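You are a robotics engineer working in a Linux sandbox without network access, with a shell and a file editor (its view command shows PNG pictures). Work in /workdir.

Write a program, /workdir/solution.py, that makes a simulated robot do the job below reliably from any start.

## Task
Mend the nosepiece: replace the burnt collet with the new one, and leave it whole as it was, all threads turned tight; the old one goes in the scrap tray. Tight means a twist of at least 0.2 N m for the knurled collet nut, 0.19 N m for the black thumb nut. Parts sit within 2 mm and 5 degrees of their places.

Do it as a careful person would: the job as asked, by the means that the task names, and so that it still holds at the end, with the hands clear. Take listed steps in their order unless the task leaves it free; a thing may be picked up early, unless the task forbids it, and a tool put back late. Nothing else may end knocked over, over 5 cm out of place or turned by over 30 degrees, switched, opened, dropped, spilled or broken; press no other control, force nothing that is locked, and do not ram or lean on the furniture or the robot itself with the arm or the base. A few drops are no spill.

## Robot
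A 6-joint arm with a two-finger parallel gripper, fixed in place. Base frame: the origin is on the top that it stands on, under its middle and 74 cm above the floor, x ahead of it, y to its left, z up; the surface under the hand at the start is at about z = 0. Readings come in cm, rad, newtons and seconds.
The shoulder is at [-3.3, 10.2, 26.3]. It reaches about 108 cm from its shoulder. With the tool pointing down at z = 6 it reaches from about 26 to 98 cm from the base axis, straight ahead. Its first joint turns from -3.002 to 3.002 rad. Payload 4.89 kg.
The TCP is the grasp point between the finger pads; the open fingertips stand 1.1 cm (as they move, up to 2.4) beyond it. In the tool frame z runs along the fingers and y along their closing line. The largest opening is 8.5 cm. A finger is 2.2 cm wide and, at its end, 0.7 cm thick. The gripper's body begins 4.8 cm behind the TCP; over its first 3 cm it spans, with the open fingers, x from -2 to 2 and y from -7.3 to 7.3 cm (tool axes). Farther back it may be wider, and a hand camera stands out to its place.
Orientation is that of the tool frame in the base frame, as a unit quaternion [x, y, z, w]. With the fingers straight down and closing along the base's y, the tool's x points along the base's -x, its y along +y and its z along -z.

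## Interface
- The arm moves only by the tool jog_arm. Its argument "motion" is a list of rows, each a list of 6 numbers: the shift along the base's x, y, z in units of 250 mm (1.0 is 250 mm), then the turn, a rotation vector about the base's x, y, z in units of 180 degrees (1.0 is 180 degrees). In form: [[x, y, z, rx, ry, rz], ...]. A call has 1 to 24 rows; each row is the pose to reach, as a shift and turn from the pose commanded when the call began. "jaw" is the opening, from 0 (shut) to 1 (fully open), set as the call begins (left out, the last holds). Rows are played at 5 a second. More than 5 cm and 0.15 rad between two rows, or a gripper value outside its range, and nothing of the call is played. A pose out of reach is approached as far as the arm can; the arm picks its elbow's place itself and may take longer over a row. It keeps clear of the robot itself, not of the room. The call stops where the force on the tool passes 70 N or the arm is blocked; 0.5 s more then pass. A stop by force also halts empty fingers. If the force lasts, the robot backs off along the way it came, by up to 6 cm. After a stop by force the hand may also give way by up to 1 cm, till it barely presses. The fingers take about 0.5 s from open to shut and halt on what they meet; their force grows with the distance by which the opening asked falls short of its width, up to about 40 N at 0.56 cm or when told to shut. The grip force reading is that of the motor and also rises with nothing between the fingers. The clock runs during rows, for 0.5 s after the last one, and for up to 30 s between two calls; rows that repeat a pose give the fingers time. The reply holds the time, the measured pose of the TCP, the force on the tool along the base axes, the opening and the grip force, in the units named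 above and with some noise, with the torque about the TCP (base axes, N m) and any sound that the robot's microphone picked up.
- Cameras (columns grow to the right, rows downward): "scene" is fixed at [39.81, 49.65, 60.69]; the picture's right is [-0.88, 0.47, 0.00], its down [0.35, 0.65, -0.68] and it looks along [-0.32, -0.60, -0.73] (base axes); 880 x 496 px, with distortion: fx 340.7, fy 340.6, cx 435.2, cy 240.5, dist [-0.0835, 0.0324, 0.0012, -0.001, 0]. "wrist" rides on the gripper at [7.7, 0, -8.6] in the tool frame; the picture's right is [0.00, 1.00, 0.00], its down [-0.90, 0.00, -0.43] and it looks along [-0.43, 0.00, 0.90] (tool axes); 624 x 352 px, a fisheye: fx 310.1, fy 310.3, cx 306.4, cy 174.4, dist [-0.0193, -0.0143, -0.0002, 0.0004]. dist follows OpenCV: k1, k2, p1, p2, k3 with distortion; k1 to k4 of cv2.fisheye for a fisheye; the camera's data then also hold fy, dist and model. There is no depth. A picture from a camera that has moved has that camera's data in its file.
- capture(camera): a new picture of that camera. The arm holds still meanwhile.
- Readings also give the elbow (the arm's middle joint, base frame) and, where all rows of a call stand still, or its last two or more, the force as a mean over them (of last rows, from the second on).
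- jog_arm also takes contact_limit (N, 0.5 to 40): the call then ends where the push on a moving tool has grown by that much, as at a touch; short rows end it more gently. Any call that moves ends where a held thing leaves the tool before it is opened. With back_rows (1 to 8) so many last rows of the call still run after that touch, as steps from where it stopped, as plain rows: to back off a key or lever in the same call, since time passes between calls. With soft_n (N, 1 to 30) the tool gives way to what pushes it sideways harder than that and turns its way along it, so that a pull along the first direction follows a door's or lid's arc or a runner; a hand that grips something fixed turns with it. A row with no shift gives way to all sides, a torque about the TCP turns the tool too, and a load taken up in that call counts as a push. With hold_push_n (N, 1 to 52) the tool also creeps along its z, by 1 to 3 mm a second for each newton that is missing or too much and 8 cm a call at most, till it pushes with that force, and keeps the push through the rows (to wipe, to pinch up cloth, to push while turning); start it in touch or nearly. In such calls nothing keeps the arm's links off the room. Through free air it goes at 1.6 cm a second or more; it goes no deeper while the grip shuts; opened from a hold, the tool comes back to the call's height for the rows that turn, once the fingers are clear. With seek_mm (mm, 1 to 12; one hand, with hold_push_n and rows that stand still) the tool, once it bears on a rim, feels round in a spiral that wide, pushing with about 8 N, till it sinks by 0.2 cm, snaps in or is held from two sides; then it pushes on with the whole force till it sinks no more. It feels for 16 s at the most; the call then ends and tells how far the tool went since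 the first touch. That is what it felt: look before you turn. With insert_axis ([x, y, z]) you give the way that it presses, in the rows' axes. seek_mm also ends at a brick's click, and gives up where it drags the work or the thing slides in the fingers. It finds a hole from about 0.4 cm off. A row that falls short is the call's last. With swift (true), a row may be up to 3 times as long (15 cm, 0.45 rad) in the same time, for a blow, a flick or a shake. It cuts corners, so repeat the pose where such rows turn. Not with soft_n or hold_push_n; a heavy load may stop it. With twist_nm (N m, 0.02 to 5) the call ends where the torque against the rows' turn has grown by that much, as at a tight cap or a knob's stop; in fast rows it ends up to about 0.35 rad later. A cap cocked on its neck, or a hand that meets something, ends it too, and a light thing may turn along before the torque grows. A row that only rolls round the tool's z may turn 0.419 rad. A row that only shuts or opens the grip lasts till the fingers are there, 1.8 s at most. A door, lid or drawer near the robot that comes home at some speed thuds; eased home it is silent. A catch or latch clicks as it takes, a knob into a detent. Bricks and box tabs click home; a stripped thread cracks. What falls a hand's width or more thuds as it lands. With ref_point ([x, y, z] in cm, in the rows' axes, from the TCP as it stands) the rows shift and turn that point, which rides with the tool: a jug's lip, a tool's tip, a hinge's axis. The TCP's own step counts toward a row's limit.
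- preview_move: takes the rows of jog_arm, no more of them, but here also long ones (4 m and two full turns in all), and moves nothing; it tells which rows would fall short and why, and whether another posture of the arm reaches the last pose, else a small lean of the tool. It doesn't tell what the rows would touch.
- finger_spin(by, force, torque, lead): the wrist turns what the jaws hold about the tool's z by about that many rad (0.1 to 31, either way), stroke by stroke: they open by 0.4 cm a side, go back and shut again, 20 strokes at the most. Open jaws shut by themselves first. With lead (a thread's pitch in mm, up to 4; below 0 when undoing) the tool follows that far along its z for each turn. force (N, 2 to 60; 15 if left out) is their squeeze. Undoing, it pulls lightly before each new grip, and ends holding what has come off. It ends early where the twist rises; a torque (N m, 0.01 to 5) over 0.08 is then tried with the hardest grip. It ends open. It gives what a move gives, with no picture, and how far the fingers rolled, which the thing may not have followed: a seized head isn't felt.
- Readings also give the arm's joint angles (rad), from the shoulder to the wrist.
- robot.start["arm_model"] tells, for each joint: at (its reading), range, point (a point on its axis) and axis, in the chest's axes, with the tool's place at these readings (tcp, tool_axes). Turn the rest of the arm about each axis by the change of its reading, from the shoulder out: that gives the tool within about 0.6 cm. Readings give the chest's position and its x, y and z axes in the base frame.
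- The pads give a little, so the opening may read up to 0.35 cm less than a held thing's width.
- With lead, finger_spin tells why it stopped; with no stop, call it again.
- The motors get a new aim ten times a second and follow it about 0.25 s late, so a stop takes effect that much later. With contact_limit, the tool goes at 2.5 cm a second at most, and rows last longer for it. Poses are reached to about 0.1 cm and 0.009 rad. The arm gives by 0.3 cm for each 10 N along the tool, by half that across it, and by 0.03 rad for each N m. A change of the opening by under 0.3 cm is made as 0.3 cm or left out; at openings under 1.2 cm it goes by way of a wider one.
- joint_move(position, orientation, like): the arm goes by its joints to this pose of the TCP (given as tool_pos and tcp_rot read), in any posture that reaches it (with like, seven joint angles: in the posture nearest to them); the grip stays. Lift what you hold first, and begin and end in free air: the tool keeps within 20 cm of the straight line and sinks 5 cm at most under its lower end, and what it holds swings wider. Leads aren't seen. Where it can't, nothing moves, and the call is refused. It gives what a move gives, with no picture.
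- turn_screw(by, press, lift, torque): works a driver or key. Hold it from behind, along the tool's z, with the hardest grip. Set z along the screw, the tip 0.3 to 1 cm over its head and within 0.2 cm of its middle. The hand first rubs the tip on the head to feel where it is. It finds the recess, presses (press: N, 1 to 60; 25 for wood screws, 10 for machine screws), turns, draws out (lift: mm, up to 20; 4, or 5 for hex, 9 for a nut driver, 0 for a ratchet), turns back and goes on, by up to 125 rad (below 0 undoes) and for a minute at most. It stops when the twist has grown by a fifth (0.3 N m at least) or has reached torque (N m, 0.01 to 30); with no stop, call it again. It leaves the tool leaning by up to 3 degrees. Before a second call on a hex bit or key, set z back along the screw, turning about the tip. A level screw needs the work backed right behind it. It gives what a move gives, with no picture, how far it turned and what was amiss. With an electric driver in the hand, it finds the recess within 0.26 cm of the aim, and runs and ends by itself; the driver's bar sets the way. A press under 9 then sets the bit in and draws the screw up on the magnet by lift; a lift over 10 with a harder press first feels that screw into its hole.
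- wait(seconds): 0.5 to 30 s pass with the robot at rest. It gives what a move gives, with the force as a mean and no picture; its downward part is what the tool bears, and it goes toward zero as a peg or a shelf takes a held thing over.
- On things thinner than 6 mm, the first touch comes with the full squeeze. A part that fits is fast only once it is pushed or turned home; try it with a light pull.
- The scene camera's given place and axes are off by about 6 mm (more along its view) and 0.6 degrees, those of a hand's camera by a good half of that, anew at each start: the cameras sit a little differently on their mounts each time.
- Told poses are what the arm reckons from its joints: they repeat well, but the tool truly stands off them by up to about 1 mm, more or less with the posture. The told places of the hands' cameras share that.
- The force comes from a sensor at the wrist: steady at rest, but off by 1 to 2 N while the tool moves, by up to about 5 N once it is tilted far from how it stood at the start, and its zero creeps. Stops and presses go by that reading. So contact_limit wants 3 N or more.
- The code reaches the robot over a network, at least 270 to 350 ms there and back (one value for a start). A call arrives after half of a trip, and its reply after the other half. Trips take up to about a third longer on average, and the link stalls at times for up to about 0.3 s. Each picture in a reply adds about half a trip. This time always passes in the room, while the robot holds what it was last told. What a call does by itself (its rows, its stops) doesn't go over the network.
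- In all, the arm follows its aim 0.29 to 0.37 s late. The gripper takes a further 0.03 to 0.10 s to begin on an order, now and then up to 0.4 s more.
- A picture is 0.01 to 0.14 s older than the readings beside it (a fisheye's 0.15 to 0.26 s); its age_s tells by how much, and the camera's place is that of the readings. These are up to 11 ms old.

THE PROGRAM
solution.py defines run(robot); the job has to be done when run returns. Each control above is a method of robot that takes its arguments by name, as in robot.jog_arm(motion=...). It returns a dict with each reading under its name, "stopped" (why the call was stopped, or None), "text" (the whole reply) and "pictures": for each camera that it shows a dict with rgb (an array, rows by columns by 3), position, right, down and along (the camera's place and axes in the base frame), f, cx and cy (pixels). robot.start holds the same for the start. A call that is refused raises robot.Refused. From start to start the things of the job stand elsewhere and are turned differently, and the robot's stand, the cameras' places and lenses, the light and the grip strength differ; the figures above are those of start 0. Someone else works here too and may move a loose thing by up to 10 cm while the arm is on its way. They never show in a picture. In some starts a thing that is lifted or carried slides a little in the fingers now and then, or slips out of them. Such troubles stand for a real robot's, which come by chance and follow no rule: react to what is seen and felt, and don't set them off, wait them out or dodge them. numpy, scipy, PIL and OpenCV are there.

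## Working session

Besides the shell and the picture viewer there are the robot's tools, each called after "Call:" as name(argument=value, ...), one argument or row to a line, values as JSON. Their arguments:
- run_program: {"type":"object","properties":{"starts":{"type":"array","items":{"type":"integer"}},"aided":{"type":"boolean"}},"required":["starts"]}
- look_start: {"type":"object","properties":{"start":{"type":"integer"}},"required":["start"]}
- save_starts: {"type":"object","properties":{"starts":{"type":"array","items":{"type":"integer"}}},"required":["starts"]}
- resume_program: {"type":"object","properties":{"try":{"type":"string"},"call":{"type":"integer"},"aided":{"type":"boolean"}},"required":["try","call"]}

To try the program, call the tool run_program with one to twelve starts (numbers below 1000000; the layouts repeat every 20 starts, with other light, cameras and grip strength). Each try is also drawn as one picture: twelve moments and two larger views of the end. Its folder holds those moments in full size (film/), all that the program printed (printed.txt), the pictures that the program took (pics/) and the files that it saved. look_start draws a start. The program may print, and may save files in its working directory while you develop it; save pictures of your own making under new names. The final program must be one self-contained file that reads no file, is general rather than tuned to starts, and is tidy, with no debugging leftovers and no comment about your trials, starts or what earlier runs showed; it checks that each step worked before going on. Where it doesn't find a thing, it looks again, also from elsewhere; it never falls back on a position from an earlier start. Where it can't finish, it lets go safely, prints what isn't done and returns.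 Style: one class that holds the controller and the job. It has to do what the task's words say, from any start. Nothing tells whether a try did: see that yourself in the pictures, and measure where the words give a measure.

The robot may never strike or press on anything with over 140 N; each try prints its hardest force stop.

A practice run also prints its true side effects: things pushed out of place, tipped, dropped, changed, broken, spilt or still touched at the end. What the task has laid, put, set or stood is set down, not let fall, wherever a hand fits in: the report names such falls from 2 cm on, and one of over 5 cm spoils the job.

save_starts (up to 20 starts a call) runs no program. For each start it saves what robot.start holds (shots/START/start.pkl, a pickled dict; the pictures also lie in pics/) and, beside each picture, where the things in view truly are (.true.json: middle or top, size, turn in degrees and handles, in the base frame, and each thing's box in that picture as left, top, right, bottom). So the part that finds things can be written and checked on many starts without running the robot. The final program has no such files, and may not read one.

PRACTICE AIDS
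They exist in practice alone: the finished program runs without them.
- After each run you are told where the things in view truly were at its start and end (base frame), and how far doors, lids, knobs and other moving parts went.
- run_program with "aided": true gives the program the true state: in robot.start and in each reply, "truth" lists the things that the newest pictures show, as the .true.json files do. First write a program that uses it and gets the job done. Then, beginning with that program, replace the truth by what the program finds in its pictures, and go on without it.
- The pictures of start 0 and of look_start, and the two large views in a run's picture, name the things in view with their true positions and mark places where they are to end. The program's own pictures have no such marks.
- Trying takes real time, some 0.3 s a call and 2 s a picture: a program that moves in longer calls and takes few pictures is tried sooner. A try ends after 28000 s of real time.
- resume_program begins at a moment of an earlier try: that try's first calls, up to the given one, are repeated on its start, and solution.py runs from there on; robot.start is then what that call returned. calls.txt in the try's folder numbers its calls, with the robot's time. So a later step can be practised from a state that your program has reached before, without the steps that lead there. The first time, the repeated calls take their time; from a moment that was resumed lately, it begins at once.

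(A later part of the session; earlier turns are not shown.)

Call:
run_program(
  starts=[102,117,401,500,503,504,506,508,513,515,517,519],
  aided=true,
)

```text
start 102: the program ran to its end; ended at 1321 s after 621 calls; force stops 0; side effects: none; picture: runs/036_start102/film.png
truly, at the start (base frame, cm): new collet middle [64.0, 4.5, 2.0], turned -108.0 degrees; aluminium foot middle [80.0, -5.0, 7.6], turned 0.0 degrees; knurled collet nut middle [80.0, -5.0, 5.1], turned 0.0 degrees; black thumb nut middle [75.2, -5.0, 8.6], turned 0.0 degrees; black thumb nut middle [84.8, -5.0, 8.6], turned 0.0 degrees; gun scrap top [96.3, 14.7, 0.4], turned -9.0 degrees; leaflet middle [57.1, 20.2, 13.3], turned -6.0 degrees
truly, at the end (base frame, cm): new collet middle [80.0, -5.0, 5.6], turned -98.0 degrees; aluminium foot middle [80.0, -5.0, 7.5], turned -1.0 degrees; knurled collet nut middle [80.0, -5.0, 5.1], turned 180.0 degrees; black thumb nut middle [75.2, -5.0, 8.6], turned -1.0 degrees; black thumb nut middle [84.8, -5.0, 8.6], turned -6.0 degrees; burnt collet middle [96.1, 14.8, 2.4], turned 17.0 degrees; gun scrap top [96.3, 14.7, 0.4], turned -9.0 degrees; scrap tray middle [96.3, 14.7, 1.5], turned -9.0 degrees; white collet holder middle [100.0, -7.0, 1.1], turned 0.0 degrees; pencil middle [104.0, 37.0, 0.4], turned 12.0 degrees; leaflet middle [57.1, 20.2, 13.3], turned -6.0 degrees; two-way radio middle [127.0, 34.0, 9.3], turned 12.0 degrees

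start 117: the program ran to its end; ended at 1 s after 1 calls; force stops 0; side effects: none; picture: runs/036_start117/film.png
truly, at the start (base frame, cm): new collet middle [29.0, -58.5, 2.0], turned -82.0 degrees; aluminium foot middle [19.9, -75.0, 7.5], turned 90.0 degrees; knurled collet nut middle [19.9, -75.0, 5.1], turned 90.0 degrees; black thumb nut middle [19.9, -79.8, 8.6], turned 90.0 degrees; black thumb nut middle [19.9, -70.2, 8.6], turned 90.0 degrees; burnt collet middle [19.9, -75.0, 5.6], turned 90.0 degrees; gun scrap top [4.5, -58.8, 0.4], turned 61.0 degrees; two-way radio middle [-19.1, -28.0, 9.2], turned 102.0 degrees; pencil middle [-22.1, -51.0, 0.4], turned 102.0 degrees
truly, at the end (base frame, cm): new collet middle [29.0, -58.5, 2.0], turned -82.0 degrees; aluminium foot middle [19.9, -75.0, 7.5], turned 90.0 degrees; knurled collet nut middle [19.9, -75.0, 5.1], turned 90.0 degrees; black thumb nut middle [19.9, -79.8, 8.6], turned 90.0 degrees; black thumb nut middle [19.9, -70.2, 8.6], turned 90.0 degrees; burnt collet middle [19.9, -75.0, 5.6], turned 90.0 degrees; gun scrap top [4.5, -58.8, 0.4], turned 61.0 degrees; two-way radio middle [-19.1, -28.0, 9.2], turned 102.0 degrees; pencil middle [-22.1, -51.0, 0.4], turned 102.0 degrees
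Stopped: the arm stands bent over backwards, with no safe way round the robot's post. Not done: take the left thumb nut off; take the right thumb nut off; take the foot off; take the collet nut off; put the burnt collet in the scrap tray; put the new collet in; screw the collet nut on; put the foot on; screw the left thumb nut on; screw the right thumb nut on; see that the burnt collet is still in the tray.

start 401: the program ran to its end; ended at 1344 s after 647 calls; force stops 0; side effects: none; picture: runs/036_start401/film.png
truly, at the start (base frame, cm): new collet middle [10.8, -67.2, 2.0], turned -130.0 degrees; aluminium foot middle [20.0, -75.0, 7.5], turned 90.0 degrees; knurled collet nut middle [20.0, -75.0, 5.1], turned 90.0 degrees; black thumb nut middle [20.0, -79.8, 8.6], turned 90.0 degrees; black thumb nut middle [20.0, -70.2, 8.6], turned 90.0 degrees; burnt collet middle [20.0, -75.0, 5.6], turned 90.0 degrees; gun scrap top [11.5, -55.2, 0.4], turned 91.0 degrees; leaflet middle [-8.6, -98.0, 13.3], turned 107.0 degrees; pencil middle [-22.0, -51.0, 0.4], turned 102.0 degrees; scrap tray middle [11.5, -55.2, 1.5], turned 91.0 degrees
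truly, at the end (base frame, cm): new collet middle [10.8, -67.2, 2.0], turned -130.0 degrees; aluminium foot middle [36.9, -75.1, 1.0], turned 105.0 degrees; knurled collet nut middle [29.9, -75.0, 0.9], turned 146.0 degrees; black thumb nut middle [20.0, -85.9, 1.1], turned 55.0 degrees; black thumb nut middle [20.0, -63.9, 1.1], turned 66.0 degrees; burnt collet middle [31.9, -67.1, 2.0], turned 102.0 degrees; gun scrap top [11.5, -55.2, 0.4], turned 91.0 degrees; white collet holder middle [22.0, -55.0, 1.1], turned 90.0 degrees; scrap tray middle [11.5, -55.2, 1.5], turned 91.0 degrees
Trying again: the burnt collet has to be gripped anew.
Trying again: the burnt collet has to be gripped anew.
Trying again: the burnt collet has to be gripped anew.
Trying again: the burnt collet has to be gripped anew.
Trying again: the burnt collet has to be gripped anew.
Trying again: the burnt collet has to be gripped anew.
Trying again: the burnt collet has to be gripped anew.
Trying again: the burnt collet has to be gripped anew.
Trying again: the burnt collet has to be gripped anew.
Trying again: the burnt collet has to be gripped anew.
Trying again: the burnt collet has to be gripped anew.
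Trying again: the burnt collet has to be gripped anew.
Stopped: the burnt collet could not be handled. Not done: put the burnt collet in the scrap tray; put the new collet in; screw the collet nut on; put the foot on; screw the left thumb nut on; screw the right thumb nut on; see that the burnt collet is still in the tray.

start 500: the program ran to its end; ended at 1246 s after 604 calls; force stops 0; side effects: none; picture: runs/036_start500/film.png
truly, at the start (base frame, cm): new collet middle [73.3, 19.8, 2.0], turned 127.0 degrees; aluminium foot middle [75.0, 10.0, 7.6], turned -180.0 degrees; knurled collet nut middle [75.0, 10.0, 5.1], turned -180.0 degrees; black thumb nut middle [79.8, 10.0, 8.6], turned -180.0 degrees; black thumb nut middle [70.2, 10.0, 8.6], turned -180.0 degrees; gun scrap top [51.2, -3.4, 0.4], turned -152.0 degrees
truly, at the end (base frame, cm): aluminium foot middle [75.0, 10.1, 7.5], turned 180.0 degrees; knurled collet nut middle [75.0, 10.0, 5.1], turned 1.0 degrees; black thumb nut middle [79.8, 10.0, 8.6], turned 168.0 degrees; black thumb nut middle [70.2, 10.0, 8.6], turned 175.0 degrees; burnt collet middle [51.2, -3.6, 2.4], turned 166.0 degrees; gun scrap top [51.2, -3.4, 0.4], turned -152.0 degrees; scrap tray middle [51.2, -3.4, 1.5], turned -152.0 degrees; white collet holder middle [55.0, 12.0, 1.1], turned 180.0 degrees; pencil middle [51.0, -32.0, 0.4], turned -168.0 degrees; two-way radio middle [28.0, -29.0, 9.3], turned -168.0 degrees

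start 503: the program ran to its end; ended at 1286 s after 592 calls; force stops 0; side effects: none; picture: runs/036_start503/film.png
truly, at the start (base frame, cm): new collet middle [75.3, 15.3, 2.0], turned -63.0 degrees; aluminium foot middle [75.0, 5.0, 7.6], turned -180.0 degrees; knurled collet nut middle [75.0, 5.0, 5.1], turned -180.0 degrees; black thumb nut middle [79.8, 5.0, 8.6], turned -180.0 degrees; black thumb nut middle [70.2, 5.0, 8.6], turned -180.0 degrees; gun scrap top [58.2, -14.5, 0.4], turned -165.0 degrees; scrap tray middle [58.2, -14.5, 1.5], turned -165.0 degrees; white collet holder middle [55.0, 7.0, 1.1], turned -180.0 degrees; pencil middle [51.0, -37.0, 0.4], turned -168.0 degrees
truly, at the end (base frame, cm): aluminium foot middle [75.0, 5.0, 7.5], turned 179.0 degrees; knurled collet nut middle [75.0, 5.0, 5.1], turned -3.0 degrees; black thumb nut middle [79.8, 5.0, 8.6], turned 174.0 degrees; black thumb nut middle [70.2, 5.0, 8.6], turned 175.0 degrees; burnt collet middle [58.4, -14.3, 2.4], turned 150.0 degrees; gun scrap top [58.2, -14.5, 0.4], turned -165.0 degrees; scrap tray middle [58.2, -14.5, 1.5], turned -165.0 degrees; pencil middle [51.0, -37.0, 0.4], turned -168.0 degrees; white collet holder middle [55.0, 7.0, 1.1], turned -180.0 degrees; two-way radio middle [28.0, -34.0, 9.3], turned -168.0 degrees; leaflet middle [96.5, -20.5, 13.3], turned 165.0 degrees

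start 504: the program ran to its end; ended at 1327 s after 623 calls; force stops 0; side effects: none; picture: runs/036_start504/film.png
truly, at the start (base frame, cm): new collet middle [57.5, 4.4, 2.0], turned 78.0 degrees; aluminium foot middle [75.0, -5.0, 7.6], turned -180.0 degrees; knurled collet nut middle [75.0, -5.0, 5.1], turned -180.0 degrees; black thumb nut middle [79.8, -5.0, 8.6], turned -180.0 degrees; black thumb nut middle [70.2, -5.0, 8.6], turned -180.0 degrees; gun scrap top [62.3, -17.9, 0.4], turned 146.0 degrees; white collet holder middle [55.0, -3.0, 1.1], turned -180.0 degrees; scrap tray middle [62.3, -17.9, 1.5], turned 146.0 degrees
truly, at the end (base frame, cm): aluminium foot middle [75.0, -5.0, 7.5], turned 179.0 degrees; knurled collet nut middle [75.0, -5.0, 5.1], turned 0.0 degrees; black thumb nut middle [79.8, -5.0, 8.6], turned 177.0 degrees; black thumb nut middle [70.2, -5.0, 8.6], turned 176.0 degrees; burnt collet middle [62.3, -18.1, 2.4], turned 150.0 degrees; gun scrap top [62.3, -17.9, 0.4], turned 146.0 degrees; scrap tray middle [62.3, -17.9, 1.5], turned 146.0 degrees; white collet holder middle [55.0, -3.0, 1.1], turned -180.0 degrees; pencil middle [51.0, -47.0, 0.4], turned -168.0 degrees; leaflet middle [97.1, -24.1, 13.3], turned -172.0 degrees

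start 506: the program ran to its end; ended at 1376 s after 650 calls; force stops 0; side effects: none; picture: runs/036_start506/film.png
truly, at the start (base frame, cm): new collet middle [58.8, 15.0, 0.8], turned 167.0 degrees; aluminium foot middle [75.0, 0.0, 7.6], turned -180.0 degrees; knurled collet nut middle [75.0, 0.0, 5.1], turned -180.0 degrees; black thumb nut middle [79.8, 0.0, 8.6], turned -180.0 degrees; black thumb nut middle [70.2, 0.0, 8.6], turned -180.0 degrees; gun scrap top [53.8, -5.7, 0.4], turned 176.0 degrees; white collet holder middle [58.0, 7.0, 1.1], turned 165.0 degrees; scrap tray middle [53.8, -5.7, 1.5], turned 176.0 degrees
truly, at the end (base frame, cm): aluminium foot middle [75.0, 0.0, 7.5], turned 179.0 degrees; knurled collet nut middle [75.0, 0.0, 5.1], turned 0.0 degrees; black thumb nut middle [79.8, 0.0, 8.6], turned 155.0 degrees; black thumb nut middle [70.2, 0.0, 8.6], turned -141.0 degrees; burnt collet middle [53.8, -5.8, 2.4], turned 150.0 degrees; gun scrap top [53.8, -5.7, 0.4], turned 176.0 degrees; scrap tray middle [53.8, -5.7, 1.5], turned 176.0 degrees; white collet holder middle [58.0, 7.0, 1.1], turned 165.0 degrees; pencil middle [51.0, -42.0, 0.4], turned -168.0 degrees; two-way radio middle [28.0, -39.0, 9.3], turned -168.0 degrees

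start 508: the program ran to its end; ended at 1461 s after 726 calls; force stops 0; side effects: none; picture: runs/036_start508/film.png
truly, at the start (base frame, cm): new collet middle [89.3, -15.4, 2.0], turned -151.0 degrees; aluminium foot middle [75.0, -10.0, 7.6], turned -180.0 degrees; knurled collet nut middle [75.0, -10.0, 5.1], turned -180.0 degrees; black thumb nut middle [79.8, -10.0, 8.6], turned -180.0 degrees; black thumb nut middle [70.2, -10.0, 8.6], turned -180.0 degrees; gun scrap top [54.9, -23.6, 0.4], turned 175.0 degrees; white collet holder middle [55.0, -8.0, 1.1], turned -180.0 degrees; scrap tray middle [54.9, -23.6, 1.5], turned 175.0 degrees
truly, at the end (base frame, cm): new collet middle [89.3, -15.4, 2.0], turned -151.0 degrees; aluminium foot middle [75.0, 7.1, 1.0], turned 180.0 degrees; knurled collet nut middle [74.1, 3.7, 0.9], turned -105.0 degrees; black thumb nut middle [86.0, -10.0, 1.1], turned 145.0 degrees; black thumb nut middle [64.0, -10.0, 1.1], turned 133.0 degrees; burnt collet middle [67.0, 2.0, 2.0], turned 164.0 degrees; gun scrap top [54.9, -23.6, 0.4], turned 175.0 degrees; white collet holder middle [55.0, -8.0, 1.1], turned -180.0 degrees; scrap tray middle [54.9, -23.6, 1.5], turned 175.0 degrees; leaflet middle [85.1, -35.9, 13.3], turned -178.0 degrees
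Trying again: the right thumb nut slipped out of the fingers.
Trying again: the collet nut slipped out of the fingers.
Trying again: the burnt collet has to be gripped anew.
Trying again: the burnt collet has to be gripped anew.
Trying again: the burnt collet has to be gripped anew.
Trying again: the burnt collet has to be gripped anew.
Trying again: the burnt collet has to be gripped anew.
Trying again: the burnt collet has to be gripped anew.
Trying again: the burnt collet has to be gripped anew.
Trying again: the burnt collet has to be gripped anew.
Trying again: the burnt collet has to be gripped anew.
Trying again: the burnt collet has to be gripped anew.
Trying again: the burnt collet has to be gripped anew.
Trying again: the burnt collet has to be gripped anew.
Stopped: the burnt collet could not be handled. Not done: put the burnt collet in the scrap tray; put the new collet in; screw the collet nut on; put the foot on; screw the left thumb nut on; screw the right thumb nut on; see that the burnt collet is still in the tray.

start 513: the program ran to its end; ended at 1444 s after 680 calls; force stops 0; side effects: none; picture: runs/036_start513/film.png
truly, at the start (base frame, cm): new collet middle [65.8, -0.2, 2.0], turned 90.0 degrees; aluminium foot middle [80.0, -5.0, 7.6], turned 0.0 degrees; knurled collet nut middle [80.0, -5.0, 5.1], turned 0.0 degrees; black thumb nut middle [75.2, -5.0, 8.6], turned 0.0 degrees; black thumb nut middle [84.8, -5.0, 8.6], turned 0.0 degrees; gun scrap top [95.7, 8.8, 0.4], turned -7.0 degrees
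truly, at the end (base frame, cm): new collet middle [65.8, -0.2, 2.0], turned 90.0 degrees; aluminium foot middle [80.2, -22.1, 1.0], turned -30.0 degrees; knurled collet nut middle [80.2, -15.1, 0.9], turned 41.0 degrees; black thumb nut middle [69.2, -5.1, 1.1], turned -38.0 degrees; black thumb nut middle [91.1, -5.1, 1.1], turned -40.0 degrees; burnt collet middle [88.0, -17.0, 2.0], turned -27.0 degrees; gun scrap top [95.7, 8.8, 0.4], turned -7.0 degrees; white collet holder middle [100.0, -7.0, 1.1], turned 0.0 degrees; scrap tray middle [95.7, 8.8, 1.5], turned -7.0 degrees
Trying again: the foot slipped out of the fingers.
Trying again: the burnt collet has to be gripped anew.
Trying again: the burnt collet has to be gripped anew.
Trying again: the burnt collet has to be gripped anew.
Trying again: the burnt collet has to be gripped anew.
Trying again: the burnt collet has to be gripped anew.
Trying again: the burnt collet has to be gripped anew.
Trying again: the burnt collet has to be gripped anew.
Trying again: the burnt collet has to be gripped anew.
Trying again: the burnt collet has to be gripped anew.
Trying again: the burnt collet has to be gripped anew.
Trying again: the burnt collet has to be gripped anew.
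Trying again: the burnt collet has to be gripped anew.
Stopped: the burnt collet could not be handled. Not done: put the burnt collet in the scrap tray; put the new collet in; screw the collet nut on; put the foot on; screw the left thumb nut on; screw the right thumb nut on; see that the burnt collet is still in the tray.

start 515: the program ran to its end; ended at 1271 s after 602 calls; force stops 0; side effects: none; picture: runs/036_start515/film.png
truly, at the start (base frame, cm): new collet middle [62.9, 14.2, 2.0], turned -145.0 degrees; aluminium foot middle [75.0, 10.0, 7.6], turned -180.0 degrees; knurled collet nut middle [75.0, 10.0, 5.1], turned -180.0 degrees; black thumb nut middle [79.8, 10.0, 8.6], turned -180.0 degrees; black thumb nut middle [70.2, 10.0, 8.6], turned -180.0 degrees; gun scrap top [50.6, -1.4, 0.4], turned -151.0 degrees; scrap tray middle [50.6, -1.4, 1.5], turned -151.0 degrees; white collet holder middle [55.0, 12.0, 1.1], turned 180.0 degrees; two-way radio middle [28.0, -29.0, 9.3], turned -168.0 degrees
truly, at the end (base frame, cm): aluminium foot middle [75.0, 10.0, 7.5], turned 180.0 degrees; knurled collet nut middle [75.0, 10.0, 5.1], turned 1.0 degrees; black thumb nut middle [79.8, 10.0, 8.6], turned 174.0 degrees; black thumb nut middle [70.2, 10.0, 8.6], turned 143.0 degrees; burnt collet middle [50.9, -1.4, 2.4], turned 165.0 degrees; gun scrap top [50.6, -1.4, 0.4], turned -151.0 degrees; scrap tray middle [50.6, -1.4, 1.5], turned -151.0 degrees; white collet holder middle [55.0, 12.0, 1.1], turned 180.0 degrees; pencil middle [51.0, -32.0, 0.4], turned -168.0 degrees; two-way radio middle [28.0, -29.0, 9.3], turned -168.0 degrees; leaflet middle [89.6, -10.8, 13.3], turned -161.0 degrees

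start 517: the program ran to its end; ended at 1445 s after 654 calls; force stops 0; side effects: none; picture: runs/036_start517/film.png
truly, at the start (base frame, cm): new collet middle [29.1, -58.5, 2.0], turned -82.0 degrees; aluminium foot middle [20.0, -75.0, 7.5], turned 90.0 degrees; knurled collet nut middle [20.0, -75.0, 5.1], turned 90.0 degrees; black thumb nut middle [20.0, -79.8, 8.6], turned 90.0 degrees; black thumb nut middle [20.0, -70.2, 8.6], turned 90.0 degrees; burnt collet middle [20.0, -75.0, 5.6], turned 90.0 degrees; gun scrap top [4.5, -58.8, 0.4], turned 61.0 degrees; scrap tray middle [4.5, -58.8, 1.5], turned 61.0 degrees; white collet holder middle [22.0, -55.0, 1.1], turned 90.0 degrees; leaflet middle [-2.0, -98.9, 13.3], turned 101.0 degrees; pencil middle [-22.0, -51.0, 0.4], turned 102.0 degrees
truly, at the end (base frame, cm): new collet middle [20.0, -75.0, 5.6], turned 160.0 degrees; aluminium foot middle [20.0, -75.0, 7.5], turned 89.0 degrees; knurled collet nut middle [20.0, -75.0, 5.1], turned -88.0 degrees; black thumb nut middle [20.0, -79.8, 8.6], turned 87.0 degrees; black thumb nut middle [20.0, -70.2, 8.6], turned 87.0 degrees; burnt collet middle [4.5, -58.8, 2.4], turned 75.0 degrees; gun scrap top [4.5, -58.8, 0.4], turned 61.0 degrees; scrap tray middle [4.5, -58.8, 1.5], turned 61.0 degrees; white collet holder middle [22.0, -55.0, 1.1], turned 90.0 degrees; pencil middle [-22.0, -51.0, 0.4], turned 102.0 degrees; two-way radio middle [-19.0, -28.0, 9.2], turned 102.0 degrees; leaflet middle [-2.0, -98.9, 13.3], turned 101.0 degrees
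Trying again: the new collet slipped out of the fingers.

start 519: the program ran to its end; ended at 1421 s after 712 calls; force stops 0; side effects: none; picture: runs/036_start519/film.png
truly, at the start (base frame, cm): new collet middle [81.9, 25.7, 2.0], turned 18.0 degrees; aluminium foot middle [75.0, 10.0, 7.6], turned -180.0 degrees; knurled collet nut middle [75.0, 10.0, 5.1], turned -180.0 degrees; black thumb nut middle [79.8, 10.0, 8.6], turned -180.0 degrees; black thumb nut middle [70.2, 10.0, 8.6], turned -180.0 degrees; gun scrap top [51.1, -1.4, 0.4], turned 153.0 degrees; scrap tray middle [51.1, -1.4, 1.5], turned 153.0 degrees; white collet holder middle [55.0, 12.0, 1.1], turned 180.0 degrees; two-way radio middle [28.0, -29.0, 9.3], turned -168.0 degrees; pencil middle [51.0, -32.0, 0.4], turned -168.0 degrees
truly, at the end (base frame, cm): aluminium foot middle [74.9, 10.1, 7.5], turned 180.0 degrees; knurled collet nut middle [75.0, 10.0, 5.1], turned 3.0 degrees; black thumb nut middle [79.8, 10.0, 8.6], turned -13.0 degrees; black thumb nut middle [70.2, 10.0, 8.6], turned 177.0 degrees; burnt collet middle [51.1, -1.4, 2.4], turned 166.0 degrees; gun scrap top [51.1, -1.4, 0.4], turned 153.0 degrees; scrap tray middle [51.1, -1.4, 1.5], turned 153.0 degrees; white collet holder middle [55.0, 12.0, 1.1], turned 180.0 degrees; pencil middle [51.0, -32.0, 0.4], turned -168.0 degrees; two-way radio middle [28.0, -29.0, 9.3], turned -168.0 degrees; leaflet middle [86.6, -22.9, 13.3], turned 177.0 degrees
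Trying again: the left thumb nut slipped out of the fingers.
```

```bash
cd /workdir; python3 - <<'E'
import cv2,numpy as np
ims=[cv2.resize(cv2.imread(f'runs/036_start{n}/ground.png'),(600,600),interpolation=cv2.INTER_NEAREST) for n in (401,508,513,503)]
cv2.imwrite('viz/g.png',np.vstack([np.hstack(ims[:2]),np.hstack(ims[2:])]))
E
for n in 401 508 513; do echo $n; grep -i "tray\|holder\|survey\|SHORT" runs/036_start$n/log.txt | cut -c1-170 | head -12; done; grep -l SHORT runs/036*/log.txt
```

```text
401
t   23 s005   sight scrap tray 0.23 at [21.18  9.84  1.5 ] tilt 0 err [-1.38  1.42  1.1 ] true tilt None n12 2.2s
t   23 s005   sight collet holder 0.54 at [20.03 -1.98  1.11] tilt 0 err [-0.07  0.02  0.  ] true tilt 0 n11 2.6s
t   23 s005   sight collet holder 0.24 at [17.32 -4.65  1.11] tilt 0 err [ 2.6 -2.7  0. ] true tilt 0 n1 0.3s
t   54 s009 survey 62s stand [ 19.91 -74.98  -0.01] yaw 89.80 [20.0, -75.0, 7.5] mount [-0.01  0.23  0.34] [0.05 0.11 0.05]
t  455 s020   sight scrap tray 0.59 at [21.47  8.4   1.5 ] tilt 0 err [0.08 1.72 1.1 ] true tilt None n7 0.7s
t  455 s020   sight scrap tray 0.71 at [19.66  8.67  1.5 ] tilt 0 err [-0.19 -0.09  1.1 ] true tilt None n5 0.6s
t  474 s023   identify scrap tray 0.63 at [19.93  8.72  1.5 ] tilt 0 err [-0.24  0.18  1.1 ] true tilt None n37 1.7s
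t  544 s031   identify scrap tray 0.64 at [19.95  8.72  1.5 ] tilt 0 err [-0.25  0.19  1.1 ] true tilt None n37 3.0s
t  621 s041   identify scrap tray 0.64 at [19.93  8.71  1.5 ] tilt 0 err [-0.23  0.18  1.1 ] true tilt None n37 5.2s
t  697 s051   identify scrap tray 0.61 at [19.94  8.71  1.5 ] tilt 0 err [-0.23  0.18  1.1 ] true tilt None n37 3.5s
t  773 s061   identify scrap tray 0.66 at [19.93  8.72  1.5 ] tilt 0 err [-0.24  0.18  1.1 ] true tilt None n37 3.4s
t  850 s071   identify scrap tray 0.62 at [19.93  8.7   1.5 ] tilt 0 err [-0.22  0.17  1.1 ] true tilt None n37 5.5s
508
t   22 s005   sight scrap tray 0.27 at [18.86 15.45  1.5 ] tilt 0 err [ 1.21 -1.82  1.1 ] true tilt None n12 4.1s
t   22 s005   sight collet holder 0.60 at [20.   -1.97  1.1 ] tilt 0 err [-0.03 -0.    0.  ] true tilt 0 n9 3.0s
t   22 s005   sight collet holder 0.26 at [17.31 -4.64  1.1 ] tilt 0 err [2.66 2.67 0.  ] true tilt 0 n1 0.5s
t   22 s005   sight collet holder 0.23 at [17.28  0.69  1.1 ] tilt 0 err [ 2.69 -2.66  0.  ] true tilt 0 n2 0.7s
t   64 s011 survey 75s stand [74.98 -9.98 -0.01] yaw 179.90 [75.0, -10.0, 7.6] mount [ 0.02  0.03 -0.52] [-0.32  0.24  0.12]
t  563 s034   sight scrap tray 0.57 at [19.93 13.68  1.49] tilt 0 err [ 0.13 -0.03  1.1 ] true tilt None n8 1.5s
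t  563 s034   sight scrap tray 0.26 at [21.58 13.91  1.49] tilt 0 err [-1.52 -0.25  1.1 ] true tilt None n4 1.1s
t  582 s037   identify scrap tray 0.66 at [20.07 13.78  1.49] tilt 0 err [-0.01 -0.13  1.1 ] true tilt None n37 2.8s
t  658 s045   identify scrap tray 0.68 at [20.06 13.79  1.49] tilt 0 err [ 0.   -0.13  1.1 ] true tilt None n37 2.1s
t  733 s055   identify scrap tray 0.69 at [20.07 13.79  1.49] tilt 0 err [-0.01 -0.14  1.1 ] true tilt None n37 2.3s
t  806 s065   identify scrap tray 0.65 at [20.09 13.79  1.49] tilt 0 err [-0.04 -0.13  1.1 ] true tilt None n37 8.0s
t  883 s075   identify scrap tray 0.63 at [20.09 13.79  1.49] tilt 0 err [-0.03 -0.14  1.1 ] true tilt None n37 3.3s
513
t   24 s005   sight scrap tray 0.25 at [17.25 15.3   1.52] tilt 0 err [1.66 1.38 1.1 ] true tilt None n12 2.8s
t   24 s005   sight collet holder 0.58 at [20.   -1.96  1.11] tilt 0 err [ 0.07 -0.09  0.  ] true tilt 0 n10 3.9s
t   24 s005   sight collet holder 0.21 at [22.76  0.66  1.11] tilt 0 err [2.84 2.52 0.  ] true tilt 0 n1 0.6s
t   24 s005   sight collet holder 0.23 at [17.27  0.66  1.11] tilt 0 err [-2.65  2.54  0.  ] true tilt 0 n3 1.8s
t   24 s005   sight collet holder 0.22 at [17.27 -4.6   1.11] tilt 0 err [-2.66 -2.72  0.  ] true tilt 0 n2 1.2s
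t   61 s011 survey 65s stand [80.06 -5.09 -0.  ] yaw -0.03 [80.0, -5.0, 7.6] mount [ 0.05  0.12 -0.23] [-0.11  0.09 -0.06]
t  521 s026   sight scrap tray 0.61 at [15.59 13.67  1.51] tilt 0 err [-0.05 -0.23  1.1 ] true tilt None n12 1.1s
t  541 s029   identify scrap tray 0.50 at [15.51 13.68  1.51] tilt 0 err [-0.13 -0.22  1.1 ] true tilt None n37 6.7s
t  618 s037   identify scrap tray 0.61 at [15.53 13.94  1.51] tilt 0 err [-0.11  0.04  1.1 ] true tilt None n37 4.7s
t  696 s047   identify scrap tray 0.60 at [15.53 13.94  1.51] tilt 0 err [-0.11  0.04  1.1 ] true tilt None n37 1.9s
t  774 s057   identify scrap tray 0.63 at [15.54 13.92  1.51] tilt 0 err [-0.1   0.02  1.1 ] true tilt None n37 2.9s
t  844 s067   identify scrap tray 0.60 at [15.54 13.91  1.51] tilt 0 err [-0.1   0.01  1.1 ] true tilt None n37 2.4s
runs/036_start102/log.txt
```

View /workdir/viz/g.png

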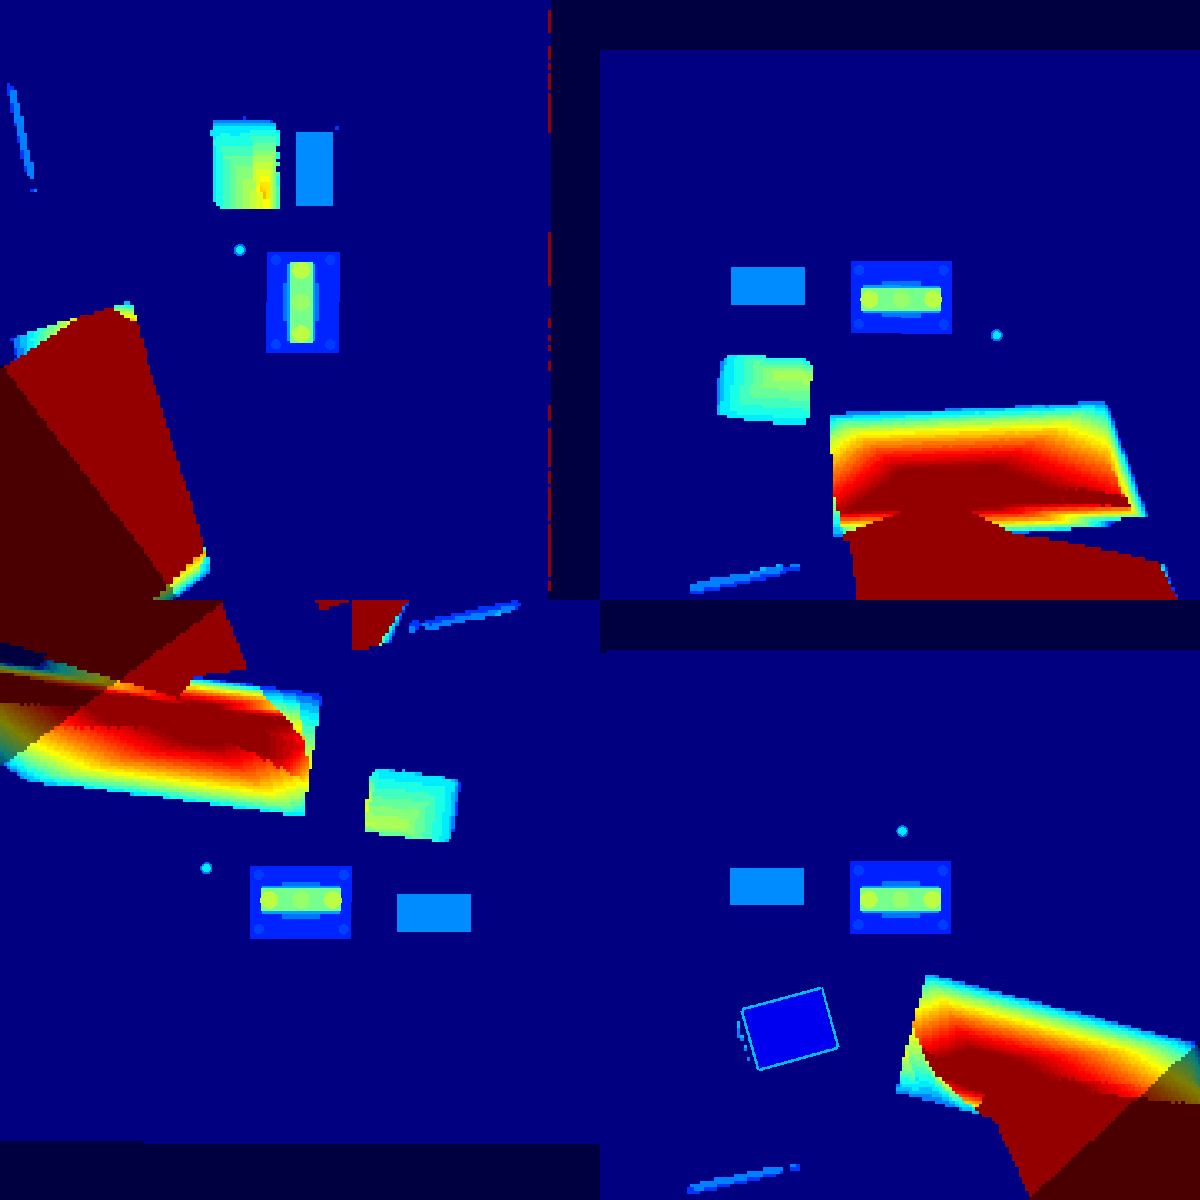

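```bash
cd /workdir; grep -B3 -A3 SHORT runs/036_start102/log.txt | cut -c1-260 | head -30; grep -n "could_lie" src/c_job.py; cat src/b_vision.py
```

```text
t 1296 s075   identify burnt collet 0.66 at [16.15 19.8   2.43] tilt 0 err [0.   0.05 0.03] true tilt 0 n37 6.3s
t 1314 s078   identify scrap tray 0.72 at [16.19 19.79  1.51] tilt 0 err [-0.15  0.13  1.1 ] true tilt None n37 2.2s
PRINT Done: see that the burnt collet is still in the tray.
t 1321 s078   SHORT [94.99 12.8  24.  ] out of reach, approached as far as the arm can: row 6 (row 6: joint 3 at its end (1 is at the shoulder); short by 1.0 cm and 0.0 rad)
382:    def could_lie(self, points):
390:        weight = self.could_lie(grid)
413:            return (self.could_lie(points.mean(0)) and points[:, 2].min() > -0.5
# ---------------------------------------------------------------- vision

def make_view(picture, mount, bench, fingers=()):
    """A picture made ready for fitting.

    mount corrects the camera's told pose, bench is the bench's colour in this camera,
    and fingers are blocks of points that stand in the way.
    """
    left, _, right = np.linalg.svd(np.c_[picture["right"], picture["down"], picture["along"]])
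    rgb = picture["rgb"].astype(np.float32)
    view = SimpleNamespace(
        pose=frame(picture["position"], left @ right) @ mount, fisheye=picture["model"] == "fisheye",
        focal=np.array([picture["f"], picture["fy"]]), centre=np.array([picture["cx"], picture["cy"]]),
        dist=picture["dist"], image=cv2.GaussianBlur(np.sqrt(rgb / 255 + 0.02), (0, 0), 0.6),
        paints={}, glare=ramp(rgb.max(2), 200, 235),
        colour=(cv2.GaussianBlur(rgb, (0, 0), 0.8) + 8) * np.float32(BENCH_COLOUR / bench))
    clear = np.ones(rgb.shape[:2], np.float32)
    if view.fisheye:
        rows, columns = np.indices(clear.shape)
        clear[np.hypot(columns - view.centre[0], rows - view.centre[1]) > 0.49 * clear.shape[1]] = 0
    for points in fingers:
        cv2.fillConvexPoly(clear, cv2.convexHull(project(view, points).round().astype(np.int32)), 0)
    view.clear = cv2.erode(clear, np.ones((5, 5)), borderValue=0)
    return view


def project(view, points):
    local = (points - view.pose[:3, 3]) @ view.pose[:3, :3]
    k = view.dist
    if view.fisheye:
        off = np.hypot(local[..., 0], local[..., 1]) + 1e-12
        angle = np.arctan2(off, local[..., 2])
        a2 = np.minimum(angle, 1.3) ** 2
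        flat = local[..., :2] * (angle * (1 + a2 * (k[0] + a2 * (k[1] + a2 * (k[2] + a2 * k[3])))) / off)[..., None]
    else:
        flat = local[..., :2] / np.maximum(local[..., 2:], 1e-3)
        x, y = flat[..., 0], flat[..., 1]
        r2 = np.minimum(x * x + y * y, 4.0)
        gain = 1 + r2 * (k[0] + r2 * (k[1] + r2 * k[4])) + 2 * k[2] * y + 2 * k[3] * x
        flat = np.stack([x * gain + k[3] * r2, y * gain + k[2] * r2], -1)
    return flat * view.focal + view.centre


def sample(image, pixels):
    """The image's values at the pixels, zero outside it."""
    if pixels.size == 0:
        return np.zeros(pixels.shape[:-1] + image.shape[2:])
    flat = np.clip(pixels, -9, 9999).reshape(-1, pixels.shape[-2], 2).astype(np.float32)
    values = cv2.remap(image, flat, None, cv2.INTER_LINEAR, borderMode=cv2.BORDER_CONSTANT)
    return values.reshape(pixels.shape[:-1] + image.shape[2:])


def ramp(value, zero, one):
    return np.clip((value - zero) / (one - zero), 0, 1)


def paint_map(view, paint):
    """How well each pixel fits a paint, from 0 to 1."""
    if paint not in view.paints:
        red, green, blue = np.log(view.colour).transpose(2, 0, 1)
        saturation, light = np.hypot(red - green, green - blue), view.colour.max(2)
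        if paint in HUES:
            hue, tolerance, least = HUES[paint]
            off = np.degrees(abs(wrapped(np.arctan2(green - blue, red - green) - np.radians(hue))))
            match = ramp(off, 1.3 * tolerance, 0.7 * tolerance) * ramp(saturation, 0.7 * least, 1.3 * least)
            if paint in ("copper", "brass"):
                match = np.maximum(match, view.glare * cv2.dilate(match, np.ones((9, 9))))
        elif paint == "burnt":
            match = ramp(light, 0.45, 0.3)
        elif paint == "white":
            match = ramp(light, 1.2, 1.5)
        elif paint == "black":
            match = np.maximum(ramp(saturation, 0.15, 0.1) * ramp(light, 0.9, 0.7), ramp(light, 0.3, 0.2))
        else:
            match = (1 - sum(paint_map(view, other) for other in ("bench", "teal", "red"))).clip(0)
        view.paints[paint] = (match * view.clear).astype(np.float32)
    return view.paints[paint]


def ground_grid(centre, span, cell, z=0.0):
    steps = np.arange(-round(span / cell), round(span / cell) + 1) * cell
    x, y = np.meshgrid(centre[0] + steps, centre[1] + steps)
    return np.stack([x, y, np.full_like(x, z)], -1)


def bench_colour(picture, mount, centre, span, share):
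    """The colour of the bluest share of the ground that a picture shows round a centre."""
    view = make_view(picture, mount, BENCH_COLOUR)
    colours = sample(view.colour, project(view, ground_grid(centre, span, span / 60))).reshape(-1, 3)
    colours = colours[colours.min(1) > 45]
    if len(colours) < 50:
        return BENCH_COLOUR * 150
    blueness = colours[:, 2] / colours[:, 0]
    return np.median(colours[blueness >= np.quantile(blueness, 1 - share)], 0)


def ground_plan(views, paint, grid):
    """How well all views that show a grid point agree that it has the paint."""
    logs, count = 0, 0
    for view in views:
        pixels = project(view, grid)
        seen = sample(view.clear, pixels)
        logs = logs + seen * np.log(sample(paint_map(view, paint), pixels) + 0.1)
        count = count + seen
    return np.where(count > 0.5, np.exp(logs / np.maximum(count, 0.5)) - 0.1, 0).astype(np.float32)


def guesses(views, shape, paint, turns, grid, weight=1.0, levels=(0.0,)):
    """Rough poses of a shape on a weighted grid, where the views show its paint in its outline; best first."""
    plans, found, cell = {}, [], norm(grid[0, 1] - grid[0, 0])
    for turn in turns:
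        pose = resting(shape, turn, np.zeros(3))
        half = int((abs(moved(pose, shape.corners)[:, :2]).max() + 1.2) / cell) + 2
        inside = np.zeros((2 * half + 1,) * 2, np.float32)
        for _, corners in shape.solids:
            outline = (moved(pose, corners)[:, :2] / cell + half).round().astype(np.int32)
            cv2.fillConvexPoly(inside, cv2.convexHull(outline), 1)
        around = cv2.dilate(inside, np.ones((3, 3)), iterations=max(2, round(0.9 / cell))) - inside
        height = middle_of(shape, pose)[2]
        for level in levels:
            z = round(2 * (level + (2 * height - 0.7 if shape is FOOT else min(height, 1.0)))) / 2
            if z not in plans:
                plans[z] = ground_plan(views, paint, grid + z * UP)
            response = cv2.filter2D(plans[z], -1, inside / inside.sum() - around / around.sum()) * weight
            for _ in range(4):
                _, value, _, (column, row) = cv2.minMaxLoc(response)
                found.append((value, frame([*grid[row, column, :2], level]) @ pose))
                cv2.circle(response, (column, row), half, 0, -1)
    return sorted(found, key=lambda guess: -guess[0])


def visible_edges(view, shape, pose, screen=None):
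    """The edge samples of a shape that the view shows: points, pixels, and normals in the picture."""
    rows = shape.edges
    eye = moved(inv(pose), view.pose[:3, 3])
    sight = unit(eye - rows[:, :3])
    front_a, front_b = (sight * rows[:, 6:9]).sum(1), (sight * rows[:, 9:12]).sum(1)
    rows = rows[np.where(rows[:, 12] > 0, np.maximum(front_a, front_b) > 0.08, front_a * front_b < 0)]
    rows = rows[~hidden(shape, rows[:, :3], eye)]
    points = moved(pose, rows[:, :3])
    pixels = project(view, points)
    along = project(view, moved(pose, rows[:, :3] + 0.05 * rows[:, 3:6])) - pixels
    keep = sample(view.clear, pixels) > 0.9
    if screen is not None:
        keep &= ~hidden(screen, points, view.pose[:3, 3])
    return points[keep], pixels[keep], unit(along[keep] @ [[0, 1], [-1, 0]])


def edge_search(view, pixels, normals, reach):
    """The offset along each normal to the likeliest edge, and the trust in that edge from 0 to 1."""
    steps = np.arange(-reach - 1.0, reach + 1.01, 0.5)
    line = pixels[:, None] + steps[:, None] * normals[:, None]
    beside = normals[:, None, ::-1] * [1, -1]
    before, here, after = (sample(view.image, line + k * beside) for k in (-1, 0, 1))
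    profile = (before + here + after) / 3
    across = norm(profile[:, 2:] - profile[:, :-2], axis=2)
    left, peak, right = across[:, :-2], across[:, 1:-1], across[:, 2:]
    slant = norm(after - before, axis=2)[:, 2:-2] / (2 * peak + 1e-6)
    trust = ((peak >= left) & (peak > right)) * ramp(peak, 0.008, 0.035) / (1 + (slant / 0.6) ** 4)
    steps = steps[2:-2]
    best = np.arange(len(pixels)), (trust * np.sqrt(peak) * np.exp(-(steps / reach) ** 2)).argmax(1)
    shift = 0.25 * (left - right)[best] / np.minimum((left - 2 * peak + right)[best], -1e-6)
    return steps[best[1]] + shift.clip(-0.5, 0.5), trust[best]


def adjust(views, shape, pose, spread, reaches, basis=None, screen=None, mount_spread=(0,) * 6):
    """Fit a shape's pose to the edges in the views; gives the pose and a correction of the camera's mount.

    spread says how far the pose may shift along and turn about the axes of basis,
    mount_spread the same for the camera. Each reach (pixels) makes one round.
    """
    basis = frame(middle_of(shape, pose)) if basis is None else basis
    local, scale, state = inv(basis) @ pose, np.r_[spread, mount_spread], np.zeros(12)
    mount = np.eye(4)
    for reach in reaches:
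        slopes, offsets, trusts = [], [], []
        for view in views:
            view = SimpleNamespace(**{**vars(view), "pose": view.pose @ mount})
            points, pixels, normals = visible_edges(view, shape, pose, screen)
            offset, trust = edge_search(view, pixels, normals, reach)
            pull = ((project(view, points + 0.01 * np.eye(3)[:, None]) - pixels) * normals).sum(2).T / 0.01
            slopes.append(np.hstack([sign * vectors @ axes[:3, :3] for sign, axes in ((1, basis), (-1, view.pose))
                                     for vectors in (pull, np.cross(points - axes[:3, 3], pull))]))
            offsets.append(offset)
            trusts.append(trust)
        slope, offset, trust = np.vstack(slopes) * scale, np.concatenate(offsets), np.concatenate(trusts)
        step = np.zeros(12)
        for width in (0.6, 0.4, 0.3, 0.25):
            weighted = slope.T * (trust / (1 + ((offset - slope @ step) / (width * reach)) ** 2))
            step = np.linalg.solve(weighted @ slope + np.eye(12), weighted @ offset - state)
        state += step
        change = (state * scale).reshape(4, 3)
        pose, mount = basis @ frame(*change[:2]) @ local, frame(*change[2:])
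    return pose, mount


def agreement(views, shape, pose, paint=None, screen=None):
    """The share of a shape's edges that the views show in place, with its paint on one side."""
    scores = []
    for view in views:
        _, pixels, normals = visible_edges(view, shape, pose, screen)
        offset, trust = edge_search(view, pixels, normals, 1.5)
        score = trust * np.exp(-(offset / 1.1) ** 2)
        if paint:
            sides = pixels + np.array([-2.5, -1.5, 1.5, 2.5])[:, None, None] * normals
            score *= 0.2 + 0.8 * sample(paint_map(view, paint), sides).max(0)
        scores.append(score)
    scores = np.concatenate(scores)
    return scores.sum() / (len(scores) + 10)


def best_fit(views, shape, paint, poses, spread, screen=None, possible=lambda pose: True):
    """Refine each of the poses; gives the score and the pose of the best that is possible."""
    def refined(starts, reaches):
        ends = [adjust(views, shape, pose, spread, reaches, screen=screen)[0] for pose in starts]
        fits = [(agreement(views, shape, pose, paint, screen), pose) for pose in ends if possible(pose)]
        return sorted(fits, key=lambda fit: -fit[0])

    finest = refined([pose for _, pose in refined(poses, (8, 5, 3))[:5]], (4, 3, 2, 2))
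    return finest[0] if finest else (0.0, None)


def stand_evidence(view, grid):
    """Where, on a grid of 1 cm, a view shows a teal plate with red on it and bench all round, else wide bench."""
    teal, red, bench = (sample(paint_map(view, paint), project(view, grid)) for paint in ("teal", "red", "bench"))
    around = (cv2.blur(bench, (31, 31)) * 31 ** 2 - cv2.blur(bench, (19, 19)) * 19 ** 2) / (31 ** 2 - 19 ** 2)
    plate = cv2.blur(teal, (13, 13)).clip(0, 0.4) * (0.3 + ramp(cv2.blur(red, (9, 9)), 0, 0.04))
    return plate * around ** 2 + 0.04 * cv2.blur(bench, (51, 51))
```

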